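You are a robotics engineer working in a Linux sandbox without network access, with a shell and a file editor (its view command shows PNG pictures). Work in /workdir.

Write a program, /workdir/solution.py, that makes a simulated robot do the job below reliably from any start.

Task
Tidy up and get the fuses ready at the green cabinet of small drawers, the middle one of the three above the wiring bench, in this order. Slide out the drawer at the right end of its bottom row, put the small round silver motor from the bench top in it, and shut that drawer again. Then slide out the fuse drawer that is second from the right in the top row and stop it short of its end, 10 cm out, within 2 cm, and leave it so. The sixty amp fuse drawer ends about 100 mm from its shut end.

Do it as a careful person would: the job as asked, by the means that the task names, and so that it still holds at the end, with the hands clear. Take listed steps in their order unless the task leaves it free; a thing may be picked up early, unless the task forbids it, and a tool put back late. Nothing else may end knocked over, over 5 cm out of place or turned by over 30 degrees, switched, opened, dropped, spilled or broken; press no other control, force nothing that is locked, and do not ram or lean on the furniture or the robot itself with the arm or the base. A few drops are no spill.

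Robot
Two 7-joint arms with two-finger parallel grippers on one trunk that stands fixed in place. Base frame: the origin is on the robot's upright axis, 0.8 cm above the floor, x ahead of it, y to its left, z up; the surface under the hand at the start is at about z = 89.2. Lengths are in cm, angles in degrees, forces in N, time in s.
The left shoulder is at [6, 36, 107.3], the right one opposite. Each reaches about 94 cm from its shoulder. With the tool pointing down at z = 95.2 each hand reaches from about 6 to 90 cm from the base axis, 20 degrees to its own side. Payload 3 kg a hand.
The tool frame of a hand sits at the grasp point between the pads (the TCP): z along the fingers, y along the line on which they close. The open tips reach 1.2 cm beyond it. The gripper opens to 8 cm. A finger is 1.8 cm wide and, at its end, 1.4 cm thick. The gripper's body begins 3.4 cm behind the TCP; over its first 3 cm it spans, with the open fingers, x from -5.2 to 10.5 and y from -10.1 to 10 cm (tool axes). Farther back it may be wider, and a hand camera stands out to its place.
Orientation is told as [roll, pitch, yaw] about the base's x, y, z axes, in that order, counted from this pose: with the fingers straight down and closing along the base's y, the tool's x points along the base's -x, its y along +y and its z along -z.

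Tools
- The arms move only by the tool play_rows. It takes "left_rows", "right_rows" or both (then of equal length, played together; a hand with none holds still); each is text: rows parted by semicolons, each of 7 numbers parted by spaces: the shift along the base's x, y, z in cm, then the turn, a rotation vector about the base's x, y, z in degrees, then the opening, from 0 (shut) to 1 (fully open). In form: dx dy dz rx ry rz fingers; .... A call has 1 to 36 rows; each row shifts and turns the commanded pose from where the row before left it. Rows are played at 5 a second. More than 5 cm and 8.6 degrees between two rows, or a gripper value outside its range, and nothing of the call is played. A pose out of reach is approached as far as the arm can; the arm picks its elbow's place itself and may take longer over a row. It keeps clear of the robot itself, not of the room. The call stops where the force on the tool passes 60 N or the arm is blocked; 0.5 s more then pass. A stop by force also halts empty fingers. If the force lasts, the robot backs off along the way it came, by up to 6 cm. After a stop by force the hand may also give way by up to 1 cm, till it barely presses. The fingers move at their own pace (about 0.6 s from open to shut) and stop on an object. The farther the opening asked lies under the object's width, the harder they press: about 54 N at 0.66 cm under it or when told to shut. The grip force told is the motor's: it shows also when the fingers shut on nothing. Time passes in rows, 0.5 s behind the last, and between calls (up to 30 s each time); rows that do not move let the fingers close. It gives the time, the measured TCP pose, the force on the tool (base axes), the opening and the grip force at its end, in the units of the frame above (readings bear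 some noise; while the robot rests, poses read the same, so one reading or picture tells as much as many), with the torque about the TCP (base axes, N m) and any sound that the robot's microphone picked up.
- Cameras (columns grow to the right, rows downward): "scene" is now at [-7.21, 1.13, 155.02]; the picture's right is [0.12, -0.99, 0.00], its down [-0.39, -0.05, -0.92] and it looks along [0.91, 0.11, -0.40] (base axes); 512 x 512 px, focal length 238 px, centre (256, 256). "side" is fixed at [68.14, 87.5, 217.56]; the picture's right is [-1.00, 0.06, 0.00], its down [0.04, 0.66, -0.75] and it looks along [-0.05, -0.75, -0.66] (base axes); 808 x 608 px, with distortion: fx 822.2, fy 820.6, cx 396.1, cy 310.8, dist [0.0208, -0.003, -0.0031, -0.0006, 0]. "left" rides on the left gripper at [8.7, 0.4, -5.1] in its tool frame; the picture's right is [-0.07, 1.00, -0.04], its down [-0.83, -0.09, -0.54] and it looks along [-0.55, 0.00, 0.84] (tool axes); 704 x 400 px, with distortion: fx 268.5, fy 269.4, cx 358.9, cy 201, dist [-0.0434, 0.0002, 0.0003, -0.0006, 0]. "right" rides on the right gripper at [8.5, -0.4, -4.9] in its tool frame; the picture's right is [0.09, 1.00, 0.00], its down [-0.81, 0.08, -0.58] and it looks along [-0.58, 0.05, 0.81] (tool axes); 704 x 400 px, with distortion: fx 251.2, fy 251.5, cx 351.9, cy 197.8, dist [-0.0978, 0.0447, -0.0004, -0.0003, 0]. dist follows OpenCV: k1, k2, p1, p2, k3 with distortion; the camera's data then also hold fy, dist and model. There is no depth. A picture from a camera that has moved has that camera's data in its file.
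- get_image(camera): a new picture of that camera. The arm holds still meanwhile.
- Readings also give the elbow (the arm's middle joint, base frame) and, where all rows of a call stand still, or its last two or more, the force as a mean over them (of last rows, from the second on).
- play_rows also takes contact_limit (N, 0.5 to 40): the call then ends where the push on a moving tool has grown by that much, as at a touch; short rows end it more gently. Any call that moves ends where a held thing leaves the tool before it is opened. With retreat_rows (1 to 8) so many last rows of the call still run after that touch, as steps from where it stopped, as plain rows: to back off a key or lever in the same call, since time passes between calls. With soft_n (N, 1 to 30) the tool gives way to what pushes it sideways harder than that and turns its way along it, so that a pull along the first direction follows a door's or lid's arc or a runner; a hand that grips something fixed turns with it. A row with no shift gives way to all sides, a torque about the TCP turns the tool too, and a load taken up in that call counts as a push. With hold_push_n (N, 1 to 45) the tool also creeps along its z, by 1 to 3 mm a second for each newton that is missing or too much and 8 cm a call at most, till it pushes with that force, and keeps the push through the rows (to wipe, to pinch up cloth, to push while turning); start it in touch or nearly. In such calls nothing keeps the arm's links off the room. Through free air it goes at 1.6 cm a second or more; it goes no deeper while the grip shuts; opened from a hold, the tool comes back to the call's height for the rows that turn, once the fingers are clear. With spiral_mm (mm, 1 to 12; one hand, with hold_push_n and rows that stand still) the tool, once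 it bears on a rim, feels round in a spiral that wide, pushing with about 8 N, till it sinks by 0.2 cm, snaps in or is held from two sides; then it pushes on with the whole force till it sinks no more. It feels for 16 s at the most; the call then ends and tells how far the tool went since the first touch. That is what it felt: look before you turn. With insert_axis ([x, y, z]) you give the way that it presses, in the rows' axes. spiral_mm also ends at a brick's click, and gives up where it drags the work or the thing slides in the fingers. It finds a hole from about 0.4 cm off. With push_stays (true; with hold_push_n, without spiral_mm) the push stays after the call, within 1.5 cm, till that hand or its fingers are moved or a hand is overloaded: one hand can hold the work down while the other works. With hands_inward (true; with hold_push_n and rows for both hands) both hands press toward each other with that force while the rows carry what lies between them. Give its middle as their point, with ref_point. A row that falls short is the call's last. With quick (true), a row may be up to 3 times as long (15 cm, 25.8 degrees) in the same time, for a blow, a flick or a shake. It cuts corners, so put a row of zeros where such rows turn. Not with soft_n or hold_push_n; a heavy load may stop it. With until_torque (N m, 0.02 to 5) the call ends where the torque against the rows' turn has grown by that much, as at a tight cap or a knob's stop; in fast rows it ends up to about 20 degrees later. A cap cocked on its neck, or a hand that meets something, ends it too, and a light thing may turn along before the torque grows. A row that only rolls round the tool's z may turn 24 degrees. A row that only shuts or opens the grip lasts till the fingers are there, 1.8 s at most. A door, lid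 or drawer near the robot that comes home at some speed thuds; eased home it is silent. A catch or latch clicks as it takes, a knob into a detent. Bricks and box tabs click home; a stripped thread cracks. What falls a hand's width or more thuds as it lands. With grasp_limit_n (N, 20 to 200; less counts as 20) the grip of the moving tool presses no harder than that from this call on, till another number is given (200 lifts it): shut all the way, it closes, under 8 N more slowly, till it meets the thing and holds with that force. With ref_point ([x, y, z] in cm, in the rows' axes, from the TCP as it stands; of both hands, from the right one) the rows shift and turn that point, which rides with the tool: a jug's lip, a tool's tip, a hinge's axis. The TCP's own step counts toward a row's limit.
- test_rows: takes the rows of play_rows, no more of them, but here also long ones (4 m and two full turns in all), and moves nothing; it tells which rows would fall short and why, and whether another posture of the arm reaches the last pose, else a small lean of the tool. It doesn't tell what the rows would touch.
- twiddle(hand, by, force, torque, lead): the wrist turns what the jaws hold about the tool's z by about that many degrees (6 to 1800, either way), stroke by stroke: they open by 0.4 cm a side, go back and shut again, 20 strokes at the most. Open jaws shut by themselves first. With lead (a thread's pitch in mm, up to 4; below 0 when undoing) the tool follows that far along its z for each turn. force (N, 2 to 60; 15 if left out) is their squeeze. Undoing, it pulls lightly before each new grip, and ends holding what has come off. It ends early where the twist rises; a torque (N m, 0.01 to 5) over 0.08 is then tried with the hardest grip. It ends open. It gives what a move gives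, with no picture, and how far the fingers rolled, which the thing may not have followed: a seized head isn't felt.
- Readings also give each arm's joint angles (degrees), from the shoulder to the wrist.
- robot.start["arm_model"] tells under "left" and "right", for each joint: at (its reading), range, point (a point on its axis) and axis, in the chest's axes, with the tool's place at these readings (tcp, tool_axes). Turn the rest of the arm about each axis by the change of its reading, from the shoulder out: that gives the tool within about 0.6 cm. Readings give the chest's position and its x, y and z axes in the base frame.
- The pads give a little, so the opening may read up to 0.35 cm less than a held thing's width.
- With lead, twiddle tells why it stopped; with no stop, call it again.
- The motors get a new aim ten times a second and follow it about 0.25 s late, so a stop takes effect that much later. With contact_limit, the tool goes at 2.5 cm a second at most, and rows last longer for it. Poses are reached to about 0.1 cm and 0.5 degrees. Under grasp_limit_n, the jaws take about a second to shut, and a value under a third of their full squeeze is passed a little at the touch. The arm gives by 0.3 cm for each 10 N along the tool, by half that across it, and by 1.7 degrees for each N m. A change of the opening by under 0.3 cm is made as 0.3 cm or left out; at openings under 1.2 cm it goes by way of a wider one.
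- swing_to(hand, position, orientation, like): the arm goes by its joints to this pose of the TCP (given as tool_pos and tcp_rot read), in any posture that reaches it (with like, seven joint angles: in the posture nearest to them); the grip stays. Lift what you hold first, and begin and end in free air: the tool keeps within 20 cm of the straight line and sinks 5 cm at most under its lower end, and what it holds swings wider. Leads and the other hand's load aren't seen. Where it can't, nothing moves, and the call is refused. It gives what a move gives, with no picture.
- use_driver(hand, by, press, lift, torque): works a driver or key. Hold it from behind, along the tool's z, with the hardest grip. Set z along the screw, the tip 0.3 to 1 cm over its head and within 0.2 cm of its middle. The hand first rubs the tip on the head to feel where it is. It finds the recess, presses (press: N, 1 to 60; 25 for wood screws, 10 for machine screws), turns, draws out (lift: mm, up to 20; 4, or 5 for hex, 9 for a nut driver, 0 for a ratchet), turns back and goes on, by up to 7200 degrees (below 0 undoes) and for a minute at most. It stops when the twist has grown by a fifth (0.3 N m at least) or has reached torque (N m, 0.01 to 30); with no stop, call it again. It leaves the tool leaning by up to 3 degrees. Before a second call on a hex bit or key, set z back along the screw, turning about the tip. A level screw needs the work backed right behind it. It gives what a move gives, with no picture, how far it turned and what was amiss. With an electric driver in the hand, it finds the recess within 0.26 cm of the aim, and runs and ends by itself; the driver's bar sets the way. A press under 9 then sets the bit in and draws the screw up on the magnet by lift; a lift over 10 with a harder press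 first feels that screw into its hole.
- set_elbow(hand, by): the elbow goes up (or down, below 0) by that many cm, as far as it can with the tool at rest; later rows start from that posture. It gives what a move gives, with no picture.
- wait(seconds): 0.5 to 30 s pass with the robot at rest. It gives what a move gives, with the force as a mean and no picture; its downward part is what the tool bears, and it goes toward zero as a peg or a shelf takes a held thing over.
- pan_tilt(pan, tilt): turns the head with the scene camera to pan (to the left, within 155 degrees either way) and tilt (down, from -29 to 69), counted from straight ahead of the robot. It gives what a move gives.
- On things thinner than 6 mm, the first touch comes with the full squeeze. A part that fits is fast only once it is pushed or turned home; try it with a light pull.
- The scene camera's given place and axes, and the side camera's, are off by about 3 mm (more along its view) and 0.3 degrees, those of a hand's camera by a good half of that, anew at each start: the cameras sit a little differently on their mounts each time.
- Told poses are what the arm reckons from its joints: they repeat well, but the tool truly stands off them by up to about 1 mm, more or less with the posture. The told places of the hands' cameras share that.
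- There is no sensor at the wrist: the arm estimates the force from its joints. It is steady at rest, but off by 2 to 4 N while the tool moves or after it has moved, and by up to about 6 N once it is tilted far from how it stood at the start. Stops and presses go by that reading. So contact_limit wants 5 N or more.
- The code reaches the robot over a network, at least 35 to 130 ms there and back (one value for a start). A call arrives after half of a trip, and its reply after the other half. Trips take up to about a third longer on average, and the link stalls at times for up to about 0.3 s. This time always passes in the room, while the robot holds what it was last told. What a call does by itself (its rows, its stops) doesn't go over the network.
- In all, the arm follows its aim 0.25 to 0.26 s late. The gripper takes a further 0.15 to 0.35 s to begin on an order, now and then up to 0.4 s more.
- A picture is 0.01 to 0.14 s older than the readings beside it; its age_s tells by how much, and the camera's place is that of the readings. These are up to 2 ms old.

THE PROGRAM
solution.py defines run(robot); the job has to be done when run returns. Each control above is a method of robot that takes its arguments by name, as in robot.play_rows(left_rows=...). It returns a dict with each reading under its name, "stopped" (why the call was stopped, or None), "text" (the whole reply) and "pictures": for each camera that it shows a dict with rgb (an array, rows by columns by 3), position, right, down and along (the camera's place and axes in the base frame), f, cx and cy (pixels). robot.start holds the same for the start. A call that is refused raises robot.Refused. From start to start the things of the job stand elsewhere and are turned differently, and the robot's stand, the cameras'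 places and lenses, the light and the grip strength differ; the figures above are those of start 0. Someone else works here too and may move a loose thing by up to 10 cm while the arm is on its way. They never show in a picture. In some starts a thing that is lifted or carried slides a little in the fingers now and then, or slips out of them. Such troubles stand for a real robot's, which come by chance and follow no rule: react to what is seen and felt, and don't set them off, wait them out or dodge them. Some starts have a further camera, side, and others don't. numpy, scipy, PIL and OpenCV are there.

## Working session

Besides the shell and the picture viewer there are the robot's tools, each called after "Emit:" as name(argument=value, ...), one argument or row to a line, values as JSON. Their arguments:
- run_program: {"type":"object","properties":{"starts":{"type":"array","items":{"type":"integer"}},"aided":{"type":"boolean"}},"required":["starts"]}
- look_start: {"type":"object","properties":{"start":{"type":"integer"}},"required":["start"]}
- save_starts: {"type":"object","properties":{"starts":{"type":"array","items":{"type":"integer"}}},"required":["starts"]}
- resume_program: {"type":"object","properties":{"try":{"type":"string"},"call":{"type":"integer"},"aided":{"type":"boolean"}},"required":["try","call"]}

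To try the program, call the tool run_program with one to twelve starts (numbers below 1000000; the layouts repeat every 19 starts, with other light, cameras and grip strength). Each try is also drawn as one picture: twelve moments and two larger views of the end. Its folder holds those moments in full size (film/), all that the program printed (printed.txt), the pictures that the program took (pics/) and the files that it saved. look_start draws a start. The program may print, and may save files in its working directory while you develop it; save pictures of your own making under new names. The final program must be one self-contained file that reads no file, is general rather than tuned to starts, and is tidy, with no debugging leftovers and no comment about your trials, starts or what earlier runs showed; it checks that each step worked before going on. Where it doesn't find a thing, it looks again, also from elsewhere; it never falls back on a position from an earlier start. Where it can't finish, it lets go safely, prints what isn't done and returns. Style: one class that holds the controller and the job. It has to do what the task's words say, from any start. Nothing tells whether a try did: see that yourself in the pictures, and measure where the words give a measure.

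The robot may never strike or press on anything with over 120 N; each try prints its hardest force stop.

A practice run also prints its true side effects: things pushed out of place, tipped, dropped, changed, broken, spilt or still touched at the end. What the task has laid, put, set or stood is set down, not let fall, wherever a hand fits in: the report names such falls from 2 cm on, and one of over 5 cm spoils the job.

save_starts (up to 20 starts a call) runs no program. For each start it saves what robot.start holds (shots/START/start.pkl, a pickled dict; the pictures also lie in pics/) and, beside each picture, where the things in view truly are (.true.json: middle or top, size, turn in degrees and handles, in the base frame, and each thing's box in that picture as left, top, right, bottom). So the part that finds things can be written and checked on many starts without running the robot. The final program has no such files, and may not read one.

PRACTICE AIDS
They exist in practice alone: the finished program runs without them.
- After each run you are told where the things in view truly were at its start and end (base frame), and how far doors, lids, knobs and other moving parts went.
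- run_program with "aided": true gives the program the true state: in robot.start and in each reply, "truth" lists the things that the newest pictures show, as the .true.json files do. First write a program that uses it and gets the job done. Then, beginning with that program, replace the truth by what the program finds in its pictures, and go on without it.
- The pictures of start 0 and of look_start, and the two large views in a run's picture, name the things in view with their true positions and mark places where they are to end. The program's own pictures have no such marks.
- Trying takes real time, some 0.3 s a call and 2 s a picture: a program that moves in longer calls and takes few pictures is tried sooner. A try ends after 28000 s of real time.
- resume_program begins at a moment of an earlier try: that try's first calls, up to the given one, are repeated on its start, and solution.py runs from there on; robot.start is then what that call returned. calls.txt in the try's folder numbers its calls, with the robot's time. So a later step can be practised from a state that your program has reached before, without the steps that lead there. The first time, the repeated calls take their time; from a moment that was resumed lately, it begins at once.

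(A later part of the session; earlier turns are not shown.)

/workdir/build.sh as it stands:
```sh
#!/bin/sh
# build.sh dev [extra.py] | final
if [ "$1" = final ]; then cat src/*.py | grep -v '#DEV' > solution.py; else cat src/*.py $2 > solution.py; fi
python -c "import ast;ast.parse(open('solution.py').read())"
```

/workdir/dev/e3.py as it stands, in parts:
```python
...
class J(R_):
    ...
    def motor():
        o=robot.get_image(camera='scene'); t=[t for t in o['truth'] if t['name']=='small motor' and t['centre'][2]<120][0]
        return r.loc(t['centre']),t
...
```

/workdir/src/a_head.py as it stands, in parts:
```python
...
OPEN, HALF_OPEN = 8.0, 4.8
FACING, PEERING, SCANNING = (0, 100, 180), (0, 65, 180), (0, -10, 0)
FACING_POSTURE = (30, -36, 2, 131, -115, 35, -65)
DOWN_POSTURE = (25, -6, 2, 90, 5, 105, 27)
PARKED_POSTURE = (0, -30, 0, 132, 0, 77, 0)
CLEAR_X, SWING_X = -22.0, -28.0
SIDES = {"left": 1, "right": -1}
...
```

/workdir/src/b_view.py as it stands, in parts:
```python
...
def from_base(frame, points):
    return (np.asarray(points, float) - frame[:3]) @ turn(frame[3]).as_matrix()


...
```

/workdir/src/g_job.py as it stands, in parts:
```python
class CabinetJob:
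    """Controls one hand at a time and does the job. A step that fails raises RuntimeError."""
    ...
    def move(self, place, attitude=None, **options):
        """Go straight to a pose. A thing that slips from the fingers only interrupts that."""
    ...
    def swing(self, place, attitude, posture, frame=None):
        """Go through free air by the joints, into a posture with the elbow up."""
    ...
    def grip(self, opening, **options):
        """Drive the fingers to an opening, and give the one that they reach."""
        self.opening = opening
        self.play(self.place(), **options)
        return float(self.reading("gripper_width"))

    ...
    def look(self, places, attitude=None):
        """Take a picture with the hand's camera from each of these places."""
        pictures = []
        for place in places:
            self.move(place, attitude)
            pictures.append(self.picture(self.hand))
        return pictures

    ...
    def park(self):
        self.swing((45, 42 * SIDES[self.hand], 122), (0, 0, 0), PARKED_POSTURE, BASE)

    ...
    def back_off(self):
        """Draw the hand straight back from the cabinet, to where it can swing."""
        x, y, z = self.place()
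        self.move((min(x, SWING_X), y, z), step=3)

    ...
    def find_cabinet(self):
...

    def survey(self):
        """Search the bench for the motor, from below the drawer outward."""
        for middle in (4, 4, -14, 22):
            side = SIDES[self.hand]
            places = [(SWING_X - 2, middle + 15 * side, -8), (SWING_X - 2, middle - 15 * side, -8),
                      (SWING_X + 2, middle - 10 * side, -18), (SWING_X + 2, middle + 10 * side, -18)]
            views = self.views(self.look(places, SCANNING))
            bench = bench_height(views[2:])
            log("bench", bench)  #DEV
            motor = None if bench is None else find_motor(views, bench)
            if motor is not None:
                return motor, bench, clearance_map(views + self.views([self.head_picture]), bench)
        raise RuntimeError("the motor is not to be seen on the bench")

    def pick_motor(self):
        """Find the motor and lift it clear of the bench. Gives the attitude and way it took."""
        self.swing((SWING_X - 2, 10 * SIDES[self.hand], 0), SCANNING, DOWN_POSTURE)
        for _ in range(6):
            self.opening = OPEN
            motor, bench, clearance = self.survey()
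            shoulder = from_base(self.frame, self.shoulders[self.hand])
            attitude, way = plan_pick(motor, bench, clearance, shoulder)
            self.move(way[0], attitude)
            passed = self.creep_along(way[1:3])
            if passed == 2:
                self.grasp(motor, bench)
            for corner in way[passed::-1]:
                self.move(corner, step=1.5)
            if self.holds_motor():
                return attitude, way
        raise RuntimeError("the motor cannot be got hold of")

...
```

Emit:
run_program(
  starts=[3,11],
)

```text
start 3: the program ran to its end; ended at 153 s after 91 calls; force stops 0; side effects: none; picture: runs/006_start3/film.png
truly, at the start (base frame, cm): small motor drawer middle [85.5, 5.0, 131.2], slid to 2.63 (shut 0.0, open 13.3); small motor middle [60.9, 10.8, 92.3], turned -103.0 degrees; small motor drawer compartment top [86.7, 4.9, 129.6], turned -95.0 degrees; sixty amp fuse drawer middle [89.0, 14.3, 149.8], slid to 0.0 (shut 0.0, open 13.3); tap washer drawer middle [84.7, -35.5, 131.2], slid to 0.0 (shut 0.0, open 13.3); thread tape drawer middle [83.9, -45.0, 131.2], slid to 0.0 (shut 0.0, open 13.3); plastic end cap drawer middle [84.7, -35.5, 137.4], slid to 0.0 (shut 0.0, open 13.3); iron elbow drawer middle [83.9, -45.0, 137.4], slid to 0.0 (shut 0.0, open 13.3); iron end cap drawer middle [85.5, -26.0, 131.2], slid to 0.0 (shut 0.0, open 13.3); brass coupling drawer middle [84.7, -35.5, 143.6], slid to 0.0 (shut 0.0, open 13.3); plastic coupling drawer middle [85.5, -26.0, 137.4], slid to 0.0 (shut 0.0, open 13.3); brass end cap drawer middle [83.9, -45.0, 143.6], slid to 0.0 (shut 0.0, open 13.3); flare nut drawer middle [83.1, -54.4, 131.2], slid to 0.0 (shut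 0.0, open 13.3); iron tee drawer middle [83.1, -54.4, 137.4], slid to 0.0 (shut 0.0, open 13.3); brass tee drawer middle [85.5, -26.0, 143.6], slid to 0.0 (shut 0.0, open 13.3); heat sink drawer middle [90.6, 33.3, 131.2], slid to 0.0 (shut 0.0, open 13.3)
truly, at the end (base frame, cm): small motor drawer middle [88.1, 4.8, 131.2], slid to -0.0 (shut 0.0, open 13.3); small motor middle [84.9, 5.3, 131.1], turned -73.0 degrees; sixty amp fuse drawer middle [78.9, 15.2, 149.8], slid to 10.07 (shut 0.0, open 13.3); sixty amp fuse middle [80.0, 13.7, 148.6], turned 91.0 degrees; relay middle [85.0, 7.0, 143.3], turned 92.0 degrees; capacitor middle [85.8, 14.3, 143.7], turned 118.0 degrees; water jug middle [28.0, -36.4, 98.3], turned -155.0 degrees; yellow wire nut drawer middle [88.1, 4.8, 149.8], slid to 0.0 (shut 0.0, open 13.3); ferrite ring middle [86.6, 14.5, 136.4], turned -90.0 degrees; capacitor drawer middle [89.0, 14.3, 143.6], slid to 0.0 (shut 0.0, open 13.3); relay drawer middle [88.1, 4.8, 143.6], slid to -0.0 (shut 0.0, open 13.3); capacitor middle [89.5, 13.8, 143.7], turned 92.0 degrees; ultrasonic bath start button middle [62.4, -37.6, 94.8], slid to -0.0 (shut 0.0, open 0.4); carburetor jet middle [45.0, -27.6, 92.8], turned -95.0 degrees; relay middle [89.4, 4.5, 143.3], turned 52.0 degrees; red charger clamp middle [42.9, -57.5, 92.5], turned -95.0 degrees
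truly, parts that move: small motor drawer slides from 0 (shut) to 133 (open) mm: 26.3 at the start, -0 to 129.5 on the way, -0 at the end; sixty amp fuse drawer slides from 0 (shut) to 133 (open) mm: 0 at the start, 0 to 100.7 on the way, 100.7 at the end; tap washer drawer slides from 0 (shut) to 133 (open) mm: 0 at the start, 0 to 0 on the way, 0 at the end; thread tape drawer slides from 0 (shut) to 133 (open) mm: 0 at the start, 0 to 0 on the way, 0 at the end; plastic end cap drawer slides from 0 (shut) to 133 (open) mm: 0 at the start, 0 to 0 on the way, 0 at the end; iron elbow drawer slides from 0 (shut) to 133 (open) mm: 0 at the start, 0 to 0 on the way, 0 at the end; iron end cap drawer slides from 0 (shut) to 133 (open) mm: 0 at the start, 0 to 0 on the way, 0 at the end; brass coupling drawer slides from 0 (shut) to 133 (open) mm: 0 at the start, 0 to 0 on the way, 0 at the end
The fuse drawer stands 10.2 cm out.

start 11: the program ran to its end; ended at 50 s after 33 calls; force stops 0; side effects: none; picture: runs/006_start11/film.png
truly, at the start (base frame, cm): small motor drawer middle [86.8, -1.8, 131.2], slid to 2.52 (shut 0.0, open 13.3); small motor middle [62.4, 2.7, 92.2], turned -85.0 degrees; sixty amp fuse drawer middle [89.2, 7.8, 149.8], slid to 0.0 (shut 0.0, open 13.3); copper lug drawer middle [88.6, 36.4, 131.2], slid to 0.0 (shut 0.0, open 13.3); terminal strip drawer middle [88.6, 36.4, 137.4], slid to 0.0 (shut 0.0, open 13.3); heat sink drawer middle [88.8, 26.8, 131.2], slid to 0.0 (shut 0.0, open 13.3); iron end cap drawer middle [90.0, -32.6, 131.2], slid to 0.0 (shut 0.0, open 13.3); cable gland drawer middle [88.8, 26.8, 137.4], slid to 0.0 (shut 0.0, open 13.3); plastic coupling drawer middle [90.0, -32.6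, 137.4], slid to 0.0 (shut 0.0, open 13.3); red wire nut drawer middle [88.6, 36.4, 143.6], slid to 0.0 (shut 0.0, open 13.3); plastic end cap drawer middle [90.2, -42.2, 137.4], slid to 0.0 (shut 0.0, open 13.3); blue wire nut drawer middle [88.8, 26.8, 143.6], slid to 0.0 (shut 0.0, open 13.3); brass tee drawer middle [90.0, -32.6, 143.6], slid to -0.0 (shut 0.0, open 13.3); copper elbow middle [87.6, -32.9, 149.1], turned 154.0 degrees; twenty amp fuse drawer middle [88.6, 36.4, 149.8], slid to 0.0 (shut 0.0, open 13.3); toggle switch drawer middle [89.0, 17.3, 131.2], slid to 0.0 (shut 0.0, open 13.3)
truly, at the end (base frame, cm): small motor drawer middle [76.4, -2.0, 131.2], slid to 12.97 (shut 0.0, open 13.3); small motor middle [62.4, 2.7, 92.2], turned -85.0 degrees; small motor drawer compartment top [77.6, -2.0, 129.6], turned -89.0 degrees; sixty amp fuse drawer middle [89.2, 7.8, 149.8], slid to 0.0 (shut 0.0, open 13.3); test fan rotor middle [39.2, 12.3, 98.8], turned to 0.0 degrees (shut 0.0, open 360.0); test fan middle [42.3, 12.4, 95.6], turned -89.0 degrees; supply connector middle [33.9, 32.0, 92.5], turned -90.0 degrees; supply connector lead middle [54.8, 23.9, 91.2]; coil winder reset button middle [41.8, -14.6, 106.5], slid to -0.0 (shut 0.0, open 0.4); coil winder crank middle [45.1, -14.6, 102.7], turned to 0.0 degrees (shut 0.0, open 360.0); heat gun switch middle [64.2, 60.8, 97.3], turned to -0.0 degrees (shut 0.0, open 50.0); bench power supply output switch middle [68.7, 21.6, 95.1], turned to -0.0 degrees (shut 0.0, open 50.0); bench power supply voltage dial middle [68.6, 28.9, 96.3], turned to 0.0 degrees (shut 0.0, open 180.0); heat-shrink sleeve middle [33.2, 67.5, 95.8], slid to 0.0 (shut 0.0, open 8.6); wire splice middle [33.3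, 63.2, 93.9], turned -89.0 degrees; heat gun middle [58.3, 59.7, 93.8], turned -89.0 degrees
truly, parts that move: small motor drawer slides from 0 (shut) to 133 (open) mm: 25.2 at the start, 24.8 to 129.7 on the way, 129.7 at the end; sixty amp fuse drawer slides from 0 (shut) to 133 (open) mm: 0 at the start, 0 to 0 on the way, 0 at the end; copper lug drawer slides from 0 (shut) to 133 (open) mm: 0 at the start, 0 to 0 on the way, 0 at the end; terminal strip drawer slides from 0 (shut) to 133 (open) mm: 0 at the start, 0 to 0 on the way, 0 at the end; heat sink drawer slides from 0 (shut) to 133 (open) mm: 0 at the start, 0 to 0 on the way, 0 at the end; iron end cap drawer slides from 0 (shut) to 133 (open) mm: 0 at the start, 0 to 0 on the way, 0 at the end; cable gland drawer slides from 0 (shut) to 133 (open) mm: 0 at the start, 0 to 0 on the way, 0 at the end; plastic coupling drawer slides from 0 (shut) to 133 (open) mm: 0 at the start, 0 to 0 on the way, 0 at the end
Stopped: the right hand was held up on its way. Not done: put the motor in it, shut the motor drawer, slide out the fuse drawer
```

```bash
cd /workdir && sed 's/, /,/g' runs/006_start11/log.txt | cut -c1-250
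```

```text
swing l 1.8 [44.93,42.04,122.04] (0,0,0) err 0.09 F [2.6,-1.5,0.5] w 7.99 q [-2,-29,-4,126,-2,83,-6] e [-2,36,138] 
swing r 3.5 [44.99,-42.06,122.01] (0,0,0) err 0.06 F [-1.4,-0.9,1.1] w 7.99 q [-2,-29,-4,126,-2,83,-6] e [-2,-36,138] 
PIC 1
spot 0.649 [81.05,-1.57,131.4,2.0]
swing r 10.3 [-28.0,-10.01,12.02] (0,100,180) err 0.02 F [-3.8,-1.8,1.0] w 7.99 q [28,-29,0,124,-118,30,-62] e [-1,-39,138] 
play r 11.7 [-22.08,2.02,11.99] (0,105,180) err 0.08 F [-5.6,-0.6,0.8] w 7.99 q [30,-9,9,107,-120,43,-59] e [7,-33,139] 
PIC 2
play r 13.9 [-21.93,17.88,11.98] (0,105,180) err 0.14 F [-4.8,0.3,0.3] w 7.99 q [37,11,17,85,-115,57,-71] e [15,-25,136] 
PIC 3
fit 154 0.98 [80.8,-1.92,131.16,1.12]
green [0.05000000074505806,0.10999999940395355,0.05999999865889549,0.07999999821186066,0.05000000074505806,0.10999999940395355]
play r 16.5 [-22.0,4.16,0.04] (0,100,180) err 0.17 F [-3.5,-0.9,0.9] w 7.99 q [31,-5,12,117,-122,51,-52] e [9,-31,139] 
PIC 4
play r 18.5 [-22.02,-4.05,-0.04] (0,100,180) err 0.07 F [-3.7,0.4,0.7] w 7.99 q [27,-14,7,125,-128,45,-45] e [5,-35,139] 
PIC 5
out (0,0) 2.52 0.97
play r 20.5 [-7.54,-0.11,0.11] (0,90,180) err 0.16 F [-3.3,-0.4,0.4] w 4.8 q [24,10,5,93,-115,31,-61] e [18,-29,136] 
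play r 23.3 [-2.5,0.08,-0.05]  err 0.1 F [-3.2,-1.4,0.2] w 4.8 q [22,20,4,81,-113,28,-65] e [22,-28,134] 
play r 25.2 [-2.45,0.01,-0.06]  err 0.09 F [-2.8,-4.3,0.5] w 2.18 q [22,20,4,81,-113,28,-65] e [22,-28,134] 
play r 28.1 [-11.94,0.01,-0.06]  err 0.01 F [-1.1,-1.3,2.2] w 2.16 q [25,3,6,102,-118,35,-57] e [14,-30,138] 
play r 30.7 [-12.96,0.0,-0.06]  err 0.03 F [-0.4,-2.6,2.6] w 2.16 q [25,2,6,104,-117,35,-57] e [14,-31,138] 
play r 31.9 [-12.98,0.03,-0.06]  err 0.04 F [-2.9,0.5,0.5] w 4.78 q [25,2,6,104,-118,34,-56] e [14,-31,138] 
play r 33.0 [-17.96,0.02,-0.11]  err 0.05 F [-2.3,-1.2,0.2] w 4.78 q [26,-5,7,113,-117,37,-56] e [10,-32,139] 
play r 34.0 [-22.01,3.98,0.04] (0,100,180) err 0.04 F [-3.0,-1.2,1.0] w 7.97 q [30,-5,13,117,-122,52,-51] e [9,-32,139] 
PIC 6
play r 35.0 [-21.95,-3.98,-0.04] (0,100,180) err 0.07 F [-3.2,0.4,2.0] w 7.97 q [26,-14,8,125,-129,44,-45] e [5,-34,139] 
PIC 7
out (0,0) 13.0 0.98
play r 36.8 [-22.02,0.02,8.04] (0,65,180) err 0.04 F [-1.4,-0.4,0.6] w 7.97 q [32,-10,5,105,-55,40,-113] e [7,-34,139] 
play r 38.2 [-11.95,0.04,8.01]  err 0.06 F [-3.1,0.1,0.5] w 7.97 q [29,4,2,89,-52,36,-120] e [15,-30,138] 
PIC 8
play r 40.1 [-28.03,0.05,7.98]  err 0.04 F [-0.7,-0.2,0.5] w 7.97 q [32,-18,8,113,-55,42,-111] e [3,-36,139] 
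clutter [4.49,6.13,14.25,21.85,25.9,44.08,77.1,89.9,97.2,104.35,111.5]
swing r 44.0 [-29.99,-10.01,0.04] (0,-10,0) err 0.04 F [-1.1,-0.6,0.2] w 7.97 q [21,0,3,80,4,107,25] e [13,-32,138] 
play r 45.2 [-30.04,-11.02,-7.97] (0,-10,0) err 0.06 F [-2.5,0.6,0.9] w 7.97 q [21,-3,3,97,4,95,23] e [11,-33,139] 
PIC 9
play r 47.8 [-30.09,17.99,-8.13] (0,-10,0) err 1.02 F [-1.9,0.7,-0.3] w 7.97 q [43,44,9,27,1,115,49] e [25,-15,124] 
play r 50.4 [-35.12,17.96,-8.19]  err 0.07 F [-0.4,-0.3,1.7] w 7.97 q [42,25,11,59,3,101,52] e [20,-20,132] 
```

View /workdir/runs/006_start11/film.png

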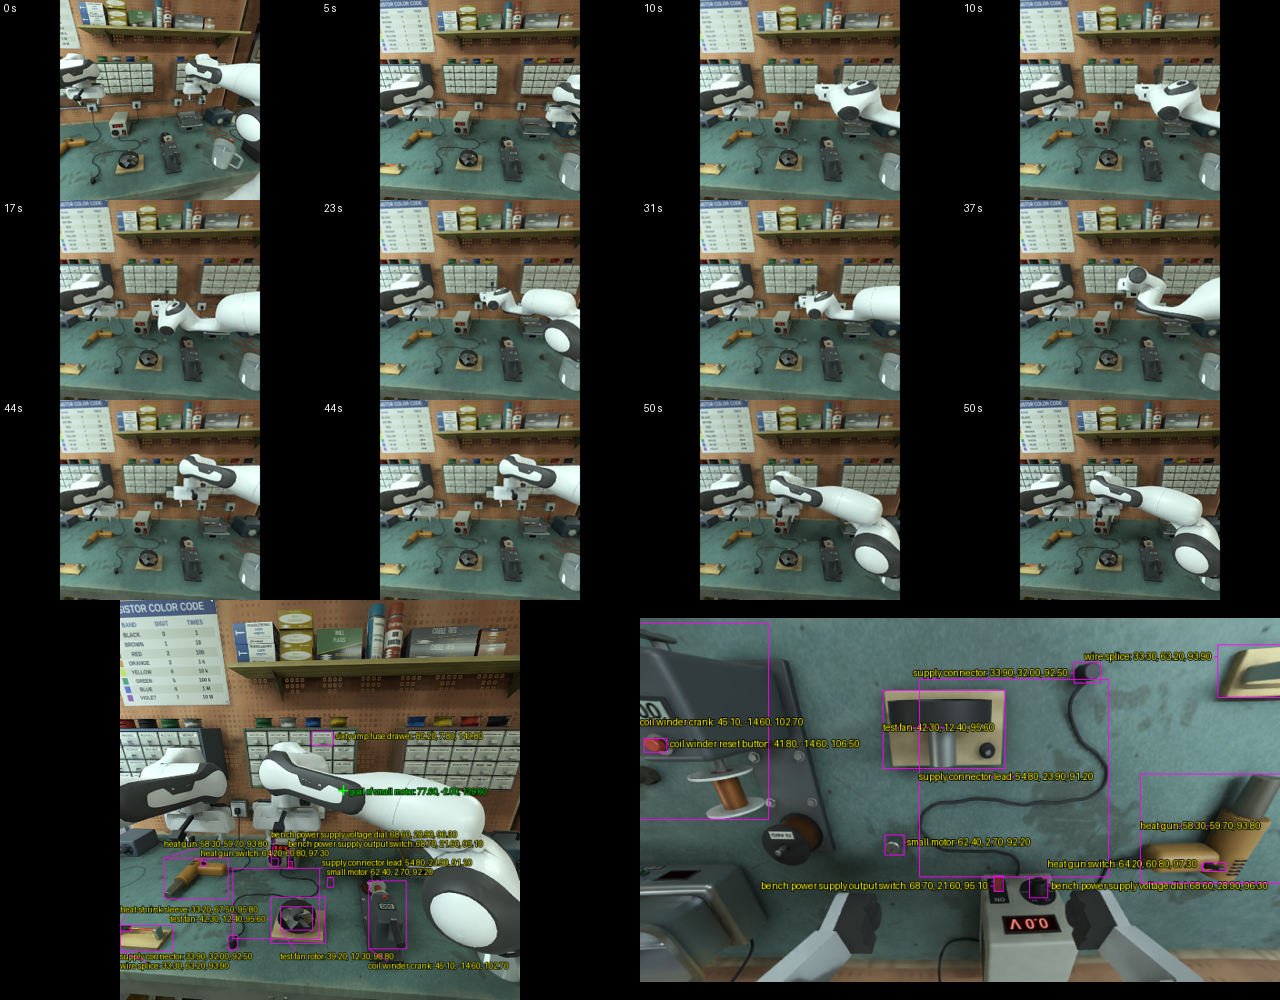

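```bash
cd /workdir && python - <<'E'
s=open('src/g_job.py').read()
a=s.index('    def survey'); b=s.index('            bench = bench_height')
s=s[:a]+'''    def survey(self):
        """Search the bench for the motor. Gives it, the bench's height and the clearance map."""
        side = SIDES[self.hand]
        circuit = np.array([(-32, 18 * side, -8), (-32, -12 * side, -8),
                            (-26, -10 * side, -18), (-26, 10 * side, -18)])
        for back, across, tilt in ((0, 4, -10), (8, 4 - 3 * side, -10), (0, 4 + 8 * side, 15)):
            views = self.views(self.look(circuit + (-back, across, back / 2), (0, tilt, 0)))
'''+s[b:]
s=s.replace("self.swing((SWING_X - 2, 10 * SIDES[self.hand], 0), SCANNING, DOWN_POSTURE)","self.swing((SWING_X - 2, 10 * SIDES[self.hand], 0), (0, 0, 0), DOWN_POSTURE)")
s=s.replace("(45, 42 * SIDES[self.hand], 122)","(43, 47 * SIDES[self.hand], 122)")
open('src/g_job.py','w').write(s)
s=open('src/a_head.py').read()
s=s.replace("FACING, PEERING, SCANNING = (0, 100, 180), (0, 65, 180), (0, -10, 0)","FACING, PEERING = (0, 100, 180), (0, 65, 180)").replace("(25, -6, 2, 90, 5, 105, 27)","(25, -8, 2, 92, 5, 95, 27)").replace("(0, -30, 0, 132, 0, 77, 0)","(-15, -30, 0, 128, 0, 82, -15)")
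open('src/a_head.py','w').write(s)
E
cat > dev/hook_lie.py <<'E'

def run(robot):
    j=CabinetJob(robot); j.find_cabinet(); j.back_off()
    att,way=j.pick_motor(); bench=way[0][2]-22; S=SIDES[j.hand]
    def tm():
        t=[t for t in robot.get_image(camera=j.hand)['truth'] if t['name']=='small motor' and t['centre'][2]<120]
        return (from_base(j.frame,t[0]['centre']).round(1),t[0]['tilt'],t[0]['yaw']) if t else None
    rng=np.random.default_rng(int(j.frame[0]*1000))
    j.move((-24,4,bench+24),(0,15,0)); hd=-S*rng.uniform(0,60)
    j.move((-17,5,bench+24),(hd,rng.uniform(70,95),0)); j.grip(OPEN); robot.wait(seconds=3)
    j.move((-26,4,bench+24),(0,0,0)); print('hd',hd,tm())
    circuit = np.array([(-32, 18 * S, -8), (-32, -12 * S, -8),(-26, -10 * S, -18), (-26, 10 * S, -18)])
    j.n=100; j.look(circuit+(0,4,0),(0,-10,0)); m=tm(); print(m)
    if m and m[0][0]>-24 and 0<m[0][1]<10:
        for h in (0,-50,50): j.look([(*m[0][:2],bench+7)],(h,15,0))
E
./build.sh dev dev/hook_lie.py; grep -v "^play\|^PIC" runs/006_start3/log.txt | cut -c1-230
```

```text
swing l 1.8 [45.0, 42.03, 121.97] (0, 0, 0) err 0.04 F [0.2, 0.8, -0.3] w 8.0 q [-1, -29, -5, 126, -2, 83, -6] e [-2, 36, 138] 
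swing r 3.6 [45.01, -42.04, 121.99] (0, 0, 0) err 0.04 F [1.4, -0.5, 1.8] w 8.0 q [-3, -29, -4, 126, -2, 83, -6] e [-2, -36, 138] 
spot 0.707 [78.59, 5.6, 131.0, -6.0]
spot 0.519 [76.0, -43.97, 131.0, 0.0]
swing r 7.7 [-28.42, -50.86, -9.02] (0, 0, 0) err 150.45 F [1.3, -0.5, 1.8] w 8.0 q [-3, -29, -4, 126, -2, 83, -6] e [-2, -36, 138] 
swing l 11.4 [-27.99, 9.96, 12.01] (0, 100, 180) err 0.04 F [1.3, -2.8, -2.1] w 8.0 q [30, -36, -8, 128, -128, 22, -57] e [-4, 43, 137] 
fit 148 0.97 [79.6, 6.0, 130.97, -4.74]
green [0.07000000029802322, 0.12999999523162842, 0.07000000029802322, 0.10999999940395355, 0.05000000074505806, 0.11999999731779099]
out (0, 0) 2.8 0.98
out (0, 0) 12.92 0.98
clutter [5.48, 7.14, 12.91, 19.16, 22.82, 34.24, 72.95, 90.21, 101.48, 109.06, 116.66]
swing l 45.9 [-29.93, 10.0, 0.01] (0, -10, 0) err 0.08 F [0.8, 0.3, -0.6] w 7.97 q [25, -4, -4, 86, 2, 107, 16] e [11, 34, 139] 
bench -39.95
motor 0.120 [-19.0, 3.0, -37.05]
plan (-30, 15, 0) [-20.0, 3.04, -17.95] -3.51 [7.0, 14.4, 3.2, 5.0, 6.7, 8.4, 10.2, 9.8, 9.5, 9.6, 9.5, 3.4, 8.3, 4.8, 5.5, 6.9, 4.3]
still 0.191 [0.12, -0.12, 0.0]
swing l 99.8 [-27.99, 10.0, 11.97] (0, 100, 180) err 0.03 F [2.2, -2.8, -1.0] w 3.42 q [-16, -38, 26, 120, -149, 5, -14] e [-6, 28, 136] 
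added 17.48
out (0, 0) 12.92 0.97
out (0, 0) 0.16 0.87
swing l 132.5 [-27.99, 10.0, 12.0] (0, 100, 180) err 0.01 F [1.7, -2.0, 0.0] w 7.97 q [29, -35, -6, 128, -128, 23, -56] e [-3, 42, 137] 
out (1, 3) 0.0 0.95
out (1, 3) 10.24 0.97
```

Emit:
run_program(
  starts=[0,2,5,6,8,12],
  aided=true,
)

```text
start 0: the program ran to its end; ended at 82 s after 49 calls; force stops 0; side effects: small motor was dropped, not set down; picture: runs/007_start0/film.png
truly, at the start (base frame, cm): small motor drawer middle [89.4, -6.7, 129.6], slid to 0.0 (shut 0.0, open 13.3); small motor middle [65.2, -1.4, 90.7], turned -80.0 degrees; sixty amp fuse drawer middle [89.9, 2.9, 148.2], slid to 0.0 (shut 0.0, open 13.3); iron end cap drawer middle [87.9, -37.5, 129.6], slid to 0.0 (shut 0.0, open 13.3); plastic coupling drawer middle [87.9, -37.5, 135.8], slid to 0.0 (shut 0.0, open 13.3); tap washer drawer middle [87.5, -47.0, 129.6], slid to 0.0 (shut 0.0, open 13.3); plastic end cap drawer middle [87.5, -47.0, 135.8], slid to 0.0 (shut 0.0, open 13.3); brass tee drawer middle [87.9, -37.5, 142.0], slid to 0.0 (shut 0.0, open 13.3); brass coupling drawer middle [87.5, -47.0, 142.0], slid to 0.0 (shut 0.0, open 13.3); copper lug drawer middle [91.3, 31.4, 129.6], slid to 0.0 (shut 0.0, open 13.3); terminal strip drawer middle [91.3, 31.4, 135.8], slid to 0.0 (shut 0.0, open 13.3); copper elbow drawer middle [87.9, -37.5, 148.2], slid to 0.0 (shut 0.0, open 13.3); thread tape drawer middle [87.0, -56.6, 129.6], slid to 0.0 (shut 0.0, open 13.3); red wire nut drawer middle [91.3, 31.4, 142.0], slid to 0.0 (shut 0.0, open 13.3); heat sink drawer middle [90.8, 21.9, 129.6], slid to 0.0 (shut 0.0, open 13.3); iron elbow drawer middle [87.0, -56.6, 135.8], slid to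 0.0 (shut 0.0, open 13.3)
truly, at the end (base frame, cm): small motor drawer middle [89.4, -6.7, 129.6], slid to 0.0 (shut 0.0, open 13.3); small motor middle [60.6, -3.4, 90.5], turned -48.0 degrees; sixty amp fuse drawer middle [89.9, 2.9, 148.2], slid to 0.0 (shut 0.0, open 13.3); magnet wire spool middle [59.6, -17.2, 92.8], turned -93.0 degrees; coil winder crank middle [44.4, -16.4, 101.1], turned to 0.0 degrees (shut 0.0, open 360.0); test fan middle [43.5, 10.6, 94.0], turned -93.0 degrees; supply connector lead middle [59.9, 19.3, 89.6]; bench power supply output switch middle [70.5, 18.0, 93.5], turned to -0.0 degrees (shut 0.0, open 50.0); test fan rotor middle [40.4, 10.8, 97.2], turned to 0.0 degrees (shut 0.0, open 360.0); bench power supply voltage dial middle [70.8, 25.3, 94.7], turned to 0.0 degrees (shut 0.0, open 180.0); bench power supply middle [82.0, 21.8, 97.2], turned -93.0 degrees; heat-shrink sleeve middle [38.2, 66.3, 94.2], slid to 0.0 (shut 0.0, open 8.6); bench power supply cord middle [92.9, 8.3, 94.9]; wire splice middle [37.9, 62.0, 92.3], turned -93.0 degrees; supply connector middle [38.4, 29.4, 90.9], turned -103.0 degrees; bench power supply plug middle [95.8, 6.1, 109.2], turned -93.0 degrees
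truly, parts that move: small motor drawer slides from 0 (shut) to 133 (open) mm: 0 at the start, 0 to 0 on the way, 0 at the end; sixty amp fuse drawer slides from 0 (shut) to 133 (open) mm: 0 at the start, 0 to 0 on the way, 0 at the end; iron end cap drawer slides from 0 (shut) to 133 (open) mm: 0 at the start, 0 to 0 on the way, 0 at the end; plastic coupling drawer slides from 0 (shut) to 133 (open) mm: 0 at the start, 0 to 0 on the way, 0 at the end; tap washer drawer slides from 0 (shut) to 133 (open) mm: 0 at the start, 0 to 0 on the way, 0 at the end; plastic end cap drawer slides from 0 (shut) to 133 (open) mm: 0 at the start, 0 to 0 on the way, 0 at the end; brass tee drawer slides from 0 (shut) to 133 (open) mm: 0 at the start, 0 to 0 on the way, 0 at the end; brass coupling drawer slides from 0 (shut) to 133 (open) mm: 0 at the start, 0 to 0 on the way, 0 at the end
hd 45.96643212603197 (array([-20.4,   1.9, -39.3]), 90, -48.0)
(array([-20.4,   1.9, -39.3]), 90, -48.0)

start 2: the program ran to its end; ended at 77 s after 43 calls; force stops 0; side effects: none; picture: runs/007_start2/film.png
truly, at the start (base frame, cm): small motor drawer middle [86.4, -6.2, 130.4], slid to 0.0 (shut 0.0, open 13.3); small motor middle [64.4, -3.1, 91.6], turned -109.0 degrees; sixty amp fuse drawer middle [87.1, 3.3, 149.0], slid to 0.0 (shut 0.0, open 13.3); iron end cap drawer middle [84.0, -37.0, 130.4], slid to 0.0 (shut 0.0, open 13.3); plastic coupling drawer middle [84.0, -37.0, 136.6], slid to 0.0 (shut 0.0, open 13.3); tap washer drawer middle [83.2, -46.5, 130.4], slid to 0.0 (shut 0.0, open 13.3); plastic end cap drawer middle [83.2, -46.5, 136.6], slid to 0.0 (shut 0.0, open 13.3); brass tee drawer middle [84.0, -37.0, 142.8], slid to 0.0 (shut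 0.0, open 13.3); brass coupling drawer middle [83.2, -46.5, 142.8], slid to -0.0 (shut 0.0, open 13.3); thread tape drawer middle [82.5, -56.0, 130.4], slid to 0.0 (shut 0.0, open 13.3); copper lug drawer middle [89.4, 31.8, 130.4], slid to 0.0 (shut 0.0, open 13.3); copper elbow drawer middle [84.0, -37.0, 149.0], slid to 0.0 (shut 0.0, open 13.3); iron elbow drawer middle [82.5, -56.0, 136.6], slid to 0.0 (shut 0.0, open 13.3); terminal strip drawer middle [89.4, 31.8, 136.6], slid to 0.0 (shut 0.0, open 13.3); copper tee drawer middle [83.2, -46.5, 149.0], slid to -0.0 (shut 0.0, open 13.3); heat sink drawer middle [88.6, 22.3, 130.4], slid to 0.0 (shut 0.0, open 13.3)
truly, at the end (base frame, cm): small motor drawer middle [86.4, -6.2, 130.4], slid to 0.0 (shut 0.0, open 13.3); small motor middle [50.3, -5.2, 91.2], turned -147.0 degrees; sixty amp fuse drawer middle [87.1, 3.3, 149.0], slid to 0.0 (shut 0.0, open 13.3); coil winder crank middle [41.1, -14.6, 102.0], turned to 0.0 degrees (shut 0.0, open 360.0); coil winder reset button middle [37.8, -14.4, 105.8], slid to -0.0 (shut 0.0, open 0.4); magnet wire spool middle [56.3, -15.8, 93.7], turned -94.0 degrees; test fan rotor middle [37.9, 12.7, 98.0], turned to 0.0 degrees (shut 0.0, open 360.0); test fan middle [40.9, 12.5, 94.9], turned -94.0 degrees; supply connector middle [37.7, 32.7, 91.7], turned -92.0 degrees; heat-shrink sleeve middle [37.3, 68.2, 95.0], slid to 0.0 (shut 0.0, open 8.6); wire splice middle [37.0, 63.9, 93.2], turned -94.0 degrees; heat gun switch middle [67.5, 58.5, 96.6], turned to -0.0 degrees (shut 0.0, open 50.0); bench power supply output switch middle [68.2, 19.0, 94.4], turned to -0.0 degrees (shut 0.0, open 50.0); carburetor jet middle [46.7, -41.5, 92.0], turned -94.0 degrees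; heat gun middle [61.6, 58.0, 93.0], turned -94.0 degrees; supply connector lead middle [56.6, 22.9, 90.4]
truly, parts that move: small motor drawer slides from 0 (shut) to 133 (open) mm: 0 at the start, 0 to 0 on the way, 0 at the end; sixty amp fuse drawer slides from 0 (shut) to 133 (open) mm: 0 at the start, 0 to 0 on the way, 0 at the end; iron end cap drawer slides from 0 (shut) to 133 (open) mm: 0 at the start, 0 to 0 on the way, 0 at the end; plastic coupling drawer slides from 0 (shut) to 133 (open) mm: 0 at the start, 0 to 0 on the way, 0 at the end; tap washer drawer slides from 0 (shut) to 133 (open) mm: 0 at the start, 0 to 0 on the way, 0 at the end; plastic end cap drawer slides from 0 (shut) to 133 (open) mm: 0 at the start, 0 to 0 on the way, 0 at the end; brass tee drawer slides from 0 (shut) to 133 (open) mm: 0 at the start, 0 to 0 on the way, 0 at the end; brass coupling drawer slides from 0 (shut) to 133 (open) mm: -0 at the start, -0 to -0 on the way, -0 at the end
hd 50.65671387526727 (array([-27.6,  -1.8, -39.2]), 90, -147.0)
(array([-27.6,  -1.8, -39.2]), 90, -147.0)

start 5: the program ran to its end; ended at 96 s after 58 calls; force stops 0; side effects: none; picture: runs/007_start5/film.png
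truly, at the start (base frame, cm): small motor drawer middle [84.8, -7.1, 130.1], slid to 2.53 (shut 0.0, open 13.3); small motor middle [60.6, -3.4, 91.3], turned -78.0 degrees; sixty amp fuse drawer middle [87.3, 2.5, 148.7], slid to 0.0 (shut 0.0, open 13.3); iron end cap drawer middle [87.5, -38.0, 130.1], slid to 0.0 (shut 0.0, open 13.3); copper lug drawer middle [87.2, 31.0, 130.1], slid to 0.0 (shut 0.0, open 13.3); plastic coupling drawer middle [87.5, -38.0, 136.3], slid to 0.0 (shut 0.0, open 13.3); terminal strip drawer middle [87.2, 31.0, 136.3], slid to 0.0 (shut 0.0, open 13.3); tap washer drawer middle [87.5, -47.5, 130.1], slid to 0.0 (shut 0.0, open 13.3); brass tee drawer middle [87.5, -38.0, 142.5], slid to 0.0 (shut 0.0, open 13.3); red wire nut drawer middle [87.2, 31.0, 142.5], slid to 0.0 (shut 0.0, open 13.3); plastic end cap drawer middle [87.5, -47.5, 136.3], slid to 0.0 (shut 0.0, open 13.3); red wire nut middle [87.7, 29.6, 142.1], turned 68.0 degrees; heat sink drawer middle [87.3, 21.5, 130.1], slid to 0.0 (shut 0.0, open 13.3); cable gland drawer middle [87.3, 21.5, 136.3], slid to 0.0 (shut 0.0, open 13.3); brass coupling drawer middle [87.5, -47.5, 142.5], slid to 0.0 (shut 0.0, open 13.3); copper elbow drawer middle [87.5, -38.0, 148.7], slid to 0.0 (shut 0.0, open 13.3)
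truly, at the end (base frame, cm): small motor drawer middle [84.8, -7.1, 130.1], slid to 2.53 (shut 0.0, open 13.3); small motor middle [47.7, -8.9, 91.0], turned -66.0 degrees; sixty amp fuse drawer middle [87.3, 2.5, 148.7], slid to 0.0 (shut 0.0, open 13.3); coil winder crank middle [42.9, -19.2, 101.6], turned to 0.0 degrees (shut 0.0, open 360.0); magnet wire spool middle [58.1, -19.1, 93.3], turned -90.0 degrees; test fan rotor middle [37.4, 7.8, 97.6], turned to 0.0 degrees (shut 0.0, open 360.0); test fan middle [40.5, 7.8, 94.5], turned -90.0 degrees; heat-shrink sleeve middle [32.3, 63.1, 94.6], slid to 0.0 (shut 0.0, open 8.6); heat gun switch middle [63.2, 55.9, 96.2], turned to -0.0 degrees (shut 0.0, open 50.0); wire splice middle [32.3, 58.8, 92.8], turned -90.0 degrees; heat gun middle [57.3, 54.9, 92.6], turned -90.0 degrees; carburetor jet middle [47.6, -43.2, 91.6], turned -90.0 degrees; bench power supply output switch middle [67.1, 16.6, 94.0], turned to -0.0 degrees (shut 0.0, open 50.0); supply connector lead middle [53.1, 19.0, 90.0]; supply connector middle [33.0, 23.2, 91.3], turned -69.0 degrees; pilot lamp drawer middle [87.3, 2.5, 130.1], slid to 0.0 (shut 0.0, open 13.3)
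truly, parts that move: small motor drawer slides from 0 (shut) to 133 (open) mm: 25.3 at the start, 25.3 to 25.3 on the way, 25.3 at the end; sixty amp fuse drawer slides from 0 (shut) to 133 (open) mm: 0 at the start, 0 to 0 on the way, 0 at the end; iron end cap drawer slides from 0 (shut) to 133 (open) mm: 0 at the start, 0 to 0 on the way, 0 at the end; copper lug drawer slides from 0 (shut) to 133 (open) mm: 0 at the start, 0 to 0 on the way, 0 at the end; plastic coupling drawer slides from 0 (shut) to 133 (open) mm: 0 at the start, 0 to 0 on the way, 0 at the end; terminal strip drawer slides from 0 (shut) to 133 (open) mm: 0 at the start, 0 to 0 on the way, 0 at the end; tap washer drawer slides from 0 (shut) to 133 (open) mm: 0 at the start, 0 to 0 on the way, 0 at the end; brass tee drawer slides from 0 (shut) to 133 (open) mm: 0 at the start, 0 to 0 on the way, 0 at the end
hd 24.784677135583127 (array([-31.6,  -1.6, -38.8]), 90, -66.0)
(array([-31.6,  -1.6, -38.8]), 90, -66.0)

start 6: the program ran to its end; ended at 73 s after 44 calls; force stops 0; side effects: none; picture: runs/007_start6/film.png
truly, at the start (base frame, cm): small motor drawer middle [81.0, 2.3, 129.4], slid to 2.51 (shut 0.0, open 13.3); small motor middle [62.4, 7.9, 90.5], turned -103.0 degrees; sixty amp fuse drawer middle [84.0, 11.7, 148.0], slid to 0.0 (shut 0.0, open 13.3); tap washer drawer middle [81.4, -38.2, 129.4], slid to 0.0 (shut 0.0, open 13.3); plastic end cap drawer middle [81.4, -38.2, 135.6], slid to 0.0 (shut 0.0, open 13.3); iron end cap drawer middle [81.9, -28.7, 129.4], slid to 0.0 (shut 0.0, open 13.3); plastic coupling drawer middle [81.9, -28.7, 135.6], slid to 0.0 (shut 0.0, open 13.3); thread tape drawer middle [80.9, -47.7, 129.4], slid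 to 0.0 (shut 0.0, open 13.3); brass coupling drawer middle [81.4, -38.2, 141.8], slid to 0.0 (shut 0.0, open 13.3); brass tee drawer middle [81.9, -28.7, 141.8], slid to 0.0 (shut 0.0, open 13.3); heat sink drawer middle [85.0, 30.7, 129.4], slid to 0.0 (shut 0.0, open 13.3); copper lug drawer middle [85.5, 40.2, 129.4], slid to 0.0 (shut 0.0, open 13.3); cable gland drawer middle [85.0, 30.7, 135.6], slid to 0.0 (shut 0.0, open 13.3); terminal strip drawer middle [85.5, 40.2, 135.6], slid to 0.0 (shut 0.0, open 13.3); copper tee drawer middle [81.4, -38.2, 148.0], slid to 0.0 (shut 0.0, open 13.3); blue wire nut drawer middle [85.0, 30.7, 141.8], slid to 0.0 (shut 0.0, open 13.3)
truly, at the end (base frame, cm): small motor drawer middle [81.0, 2.3, 129.4], slid to 2.51 (shut 0.0, open 13.3); small motor middle [40.6, -0.6, 90.3], turned 50.0 degrees; sixty amp fuse drawer middle [84.0, 11.7, 148.0], slid to 0.0 (shut 0.0, open 13.3); test fan rotor middle [34.5, 19.8, 97.0], turned to 0.0 degrees (shut 0.0, open 360.0); test fan middle [37.6, 19.7, 93.9], turned -93.0 degrees; bench power supply output switch middle [64.7, 27.0, 93.4], turned to -0.0 degrees (shut 0.0, open 50.0); supply connector lead middle [52.7, 32.2, 89.4]; bench power supply voltage dial middle [65.0, 34.2, 94.5], turned to 0.0 degrees (shut 0.0, open 180.0); water jug middle [30.5, -41.3, 96.5], turned -153.0 degrees; coil winder crank middle [38.4, -7.4, 101.0], turned to 0.0 degrees (shut 0.0, open 360.0); magnet wire spool middle [53.7, -8.2, 92.7], turned -93.0 degrees; bench power supply middle [76.2, 30.7, 97.0], turned -93.0 degrees; ultrasonic bath start button middle [59.2, -41.1, 93.0], slid to -0.0 (shut 0.0, open 0.4); red charger clamp middle [40.4, -61.6, 90.7], turned -93.0 degrees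; supply connector middle [35.0, 41.5, 90.7], turned -73.0 degrees; carburetor jet middle [47.1, -31.9, 91.0], turned -93.0 degrees
truly, parts that move: small motor drawer slides from 0 (shut) to 133 (open) mm: 25.1 at the start, 25.1 to 25.1 on the way, 25.1 at the end; sixty amp fuse drawer slides from 0 (shut) to 133 (open) mm: 0 at the start, 0 to 0 on the way, 0 at the end; tap washer drawer slides from 0 (shut) to 133 (open) mm: 0 at the start, 0 to 0 on the way, 0 at the end; plastic end cap drawer slides from 0 (shut) to 133 (open) mm: 0 at the start, 0 to 0 on the way, 0 at the end; iron end cap drawer slides from 0 (shut) to 133 (open) mm: 0 at the start, 0 to 0 on the way, 0 at the end; plastic coupling drawer slides from 0 (shut) to 133 (open) mm: 0 at the start, 0 to 0 on the way, 0 at the end; thread tape drawer slides from 0 (shut) to 133 (open) mm: 0 at the start, 0 to 0 on the way, 0 at the end; brass coupling drawer slides from 0 (shut) to 133 (open) mm: 0 at the start, 0 to 0 on the way, 0 at the end
hd -59.340531735271945 (array([-34.2,  -5. , -39. ]), 90, 50.0)
(array([-34.2,  -5. , -39. ]), 90, 50.0)

start 8: the program ran to its end; ended at 79 s after 49 calls; force stops 0; side effects: small motor was dropped, not set down; picture: runs/007_start8/film.png
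truly, at the start (base frame, cm): small motor drawer middle [86.8, -0.1, 129.5], slid to 2.52 (shut 0.0, open 13.3); small motor middle [62.7, 2.1, 90.5], turned -86.0 degrees; small motor drawer compartment top [88.0, 0.0, 127.8], turned -83.0 degrees; sixty amp fuse drawer middle [88.2, 9.6, 148.1], slid to 0.0 (shut 0.0, open 13.3); copper lug drawer middle [84.9, 38.0, 129.5], slid to 0.0 (shut 0.0, open 13.3); terminal strip drawer middle [84.9, 38.0, 135.7], slid to 0.0 (shut 0.0, open 13.3); heat sink drawer middle [86.0, 28.5, 129.5], slid to 0.0 (shut 0.0, open 13.3); red wire nut drawer middle [84.9, 38.0, 141.9], slid to 0.0 (shut 0.0, open 13.3); cable gland drawer middle [86.0, 28.5, 135.7], slid to 0.0 (shut 0.0, open 13.3); blue wire nut drawer middle [86.0, 28.5, 141.9], slid to 0.0 (shut 0.0, open 13.3); twenty amp fuse drawer middle [84.9, 38.0, 148.1], slid to 0.0 (shut 0.0, open 13.3); toggle switch drawer middle [87.1, 19.1, 129.5], slid to 0.0 (shut 0.0, open 13.3); thirty amp fuse drawer middle [86.0, 28.5, 148.1], slid to 0.0 (shut 0.0, open 13.3); grommet drawer middle [87.1, 19.1, 135.7], slid to 0.0 (shut 0.0, open 13.3); iron end cap drawer middle [92.9, -30.5, 129.5], slid to 0.0 (shut 0.0, open 13.3); grey wire nut drawer middle [87.1, 19.1, 141.9], slid to 0.0 (shut 0.0, open 13.3)
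truly, at the end (base frame, cm): small motor drawer middle [86.8, -0.1, 129.5], slid to 2.52 (shut 0.0, open 13.3); small motor middle [66.5, 3.6, 90.3], turned -66.0 degrees; small motor drawer compartment top [88.0, 0.0, 127.8], turned -83.0 degrees; sixty amp fuse drawer middle [88.2, 9.6, 148.1], slid to 0.0 (shut 0.0, open 13.3); bench power supply output switch middle [66.5, 21.4, 93.4], turned to -0.0 degrees (shut 0.0, open 50.0); magnet wire spool middle [61.6, -15.1, 92.7], turned -83.0 degrees; supply connector lead middle [53.0, 22.1, 89.5]; bench power supply voltage dial middle [65.7, 28.7, 94.5], turned to 0.0 degrees (shut 0.0, open 180.0); bench power supply middle [77.3, 27.0, 97.0], turned -83.0 degrees; test fan middle [41.1, 9.7, 93.9], turned -83.0 degrees; bench power supply cord middle [90.2, 15.5, 94.8]; test fan rotor middle [38.0, 9.3, 97.0], turned to 0.0 degrees (shut 0.0, open 360.0); coil winder crank middle [46.4, -16.9, 101.0], turned to 0.0 degrees (shut 0.0, open 360.0); bench power supply plug middle [93.5, 13.8, 109.0], turned -83.0 degrees; heat gun switch middle [58.2, 60.0, 95.6], turned to -0.0 degrees (shut 0.0, open 50.0); heat gun middle [52.5, 58.3, 92.0], turned -83.0 degrees
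truly, parts that move: small motor drawer slides from 0 (shut) to 133 (open) mm: 25.2 at the start, 25.2 to 25.2 on the way, 25.2 at the end; sixty amp fuse drawer slides from 0 (shut) to 133 (open) mm: 0 at the start, 0 to 0 on the way, 0 at the end; copper lug drawer slides from 0 (shut) to 133 (open) mm: 0 at the start, 0 to 0 on the way, 0 at the end; terminal strip drawer slides from 0 (shut) to 133 (open) mm: 0 at the start, 0 to 0 on the way, 0 at the end; heat sink drawer slides from 0 (shut) to 133 (open) mm: 0 at the start, 0 to 0 on the way, 0 at the end; red wire nut drawer slides from 0 (shut) to 133 (open) mm: 0 at the start, 0 to 0 on the way, 0 at the end; cable gland drawer slides from 0 (shut) to 133 (open) mm: 0 at the start, 0 to 0 on the way, 0 at the end; blue wire nut drawer slides from 0 (shut) to 133 (open) mm: 0 at the start, 0 to 0 on the way, 0 at the end
hd 16.27597900697458 (array([-13.9,   6.1, -39.3]), 90, -66.0)
(array([-13.9,   6.1, -39.3]), 90, -66.0)

start 12: the program ran to its end; ended at 77 s after 44 calls; force stops 0; side effects: none; picture: runs/007_start12/film.png
truly, at the start (base frame, cm): small motor drawer middle [79.2, 2.3, 130.4], slid to 2.57 (shut 0.0, open 13.3); small motor middle [55.8, 4.6, 91.4], turned -88.0 degrees; sixty amp fuse drawer middle [81.4, 11.9, 149.0], slid to 0.0 (shut 0.0, open 13.3); copper lug drawer middle [80.4, 40.4, 130.4], slid to 0.0 (shut 0.0, open 13.3); heat sink drawer middle [80.7, 30.9, 130.4], slid to 0.0 (shut 0.0, open 13.3); terminal strip drawer middle [80.4, 40.4, 136.6], slid to 0.0 (shut 0.0, open 13.3); cable gland drawer middle [80.7, 30.9, 136.6], slid to 0.0 (shut 0.0, open 13.3); tap washer drawer middle [83.3, -38.0, 130.4], slid to 0.0 (shut 0.0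, open 13.3); red wire nut drawer middle [80.4, 40.4, 142.8], slid to 0.0 (shut 0.0, open 13.3); iron end cap drawer middle [82.9, -28.5, 130.4], slid to 0.0 (shut 0.0, open 13.3); plastic end cap drawer middle [83.3, -38.0, 136.6], slid to 0.0 (shut 0.0, open 13.3); blue wire nut drawer middle [80.7, 30.9, 142.8], slid to 0.0 (shut 0.0, open 13.3); plastic coupling drawer middle [82.9, -28.5, 136.6], slid to -0.0 (shut 0.0, open 13.3); toggle switch drawer middle [81.1, 21.4, 130.4], slid to 0.0 (shut 0.0, open 13.3); grommet drawer middle [81.1, 21.4, 136.6], slid to 0.0 (shut 0.0, open 13.3); thread tape drawer middle [83.7, -47.5, 130.4], slid to 0.0 (shut 0.0, open 13.3)
truly, at the end (base frame, cm): small motor drawer middle [79.2, 2.3, 130.4], slid to 2.57 (shut 0.0, open 13.3); small motor middle [44.4, 14.5, 91.4], turned -125.0 degrees; sixty amp fuse drawer middle [81.4, 11.9, 149.0], slid to 0.0 (shut 0.0, open 13.3); test fan rotor middle [31.4, 15.6, 98.0], turned to 0.0 degrees (shut 0.0, open 360.0); test fan middle [34.5, 15.7, 94.8], turned -88.0 degrees; bench power supply output switch middle [60.8, 25.4, 94.3], turned to -0.0 degrees (shut 0.0, open 50.0); supply connector lead middle [50.4, 27.8, 90.4]; bench power supply voltage dial middle [60.5, 32.7, 95.5], turned to 0.0 degrees (shut 0.0, open 180.0); water jug middle [28.6, -45.8, 97.5], turned -148.0 degrees; coil winder crank middle [37.7, -11.2, 101.9], turned to 0.0 degrees (shut 0.0, open 360.0); coil winder reset button middle [34.5, -11.3, 105.7], slid to -0.0 (shut 0.0, open 0.4); magnet wire spool middle [53.0, -10.7, 93.6], turned -88.0 degrees; bench power supply middle [72.0, 30.1, 98.0], turned -88.0 degrees; carburetor jet middle [44.4, -35.0, 92.0], turned -88.0 degrees; ultrasonic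 bath start button middle [61.4, -42.9, 94.0], slid to -0.0 (shut 0.0, open 0.4); red charger clamp middle [44.5, -65.0, 91.7], turned -88.0 degrees
truly, parts that move: small motor drawer slides from 0 (shut) to 133 (open) mm: 25.7 at the start, 25.7 to 25.7 on the way, 25.7 at the end; sixty amp fuse drawer slides from 0 (shut) to 133 (open) mm: 0 at the start, 0 to 0 on the way, 0 at the end; copper lug drawer slides from 0 (shut) to 133 (open) mm: 0 at the start, 0 to 0 on the way, 0 at the end; heat sink drawer slides from 0 (shut) to 133 (open) mm: 0 at the start, 0 to 0 on the way, 0 at the end; terminal strip drawer slides from 0 (shut) to 133 (open) mm: 0 at the start, 0 to 0 on the way, 0 at the end; cable gland drawer slides from 0 (shut) to 133 (open) mm: 0 at the start, 0 to 0 on the way, 0 at the end; tap washer drawer slides from 0 (shut) to 133 (open) mm: 0 at the start, 0 to 0 on the way, 0 at the end; red wire nut drawer slides from 0 (shut) to 133 (open) mm: 0 at the start, 0 to 0 on the way, 0 at the end
hd -38.368173030828885 (array([-28.3,  13.4, -38.7]), 90, -125.0)
(array([-28.3,  13.4, -38.7]), 90, -125.0)
```

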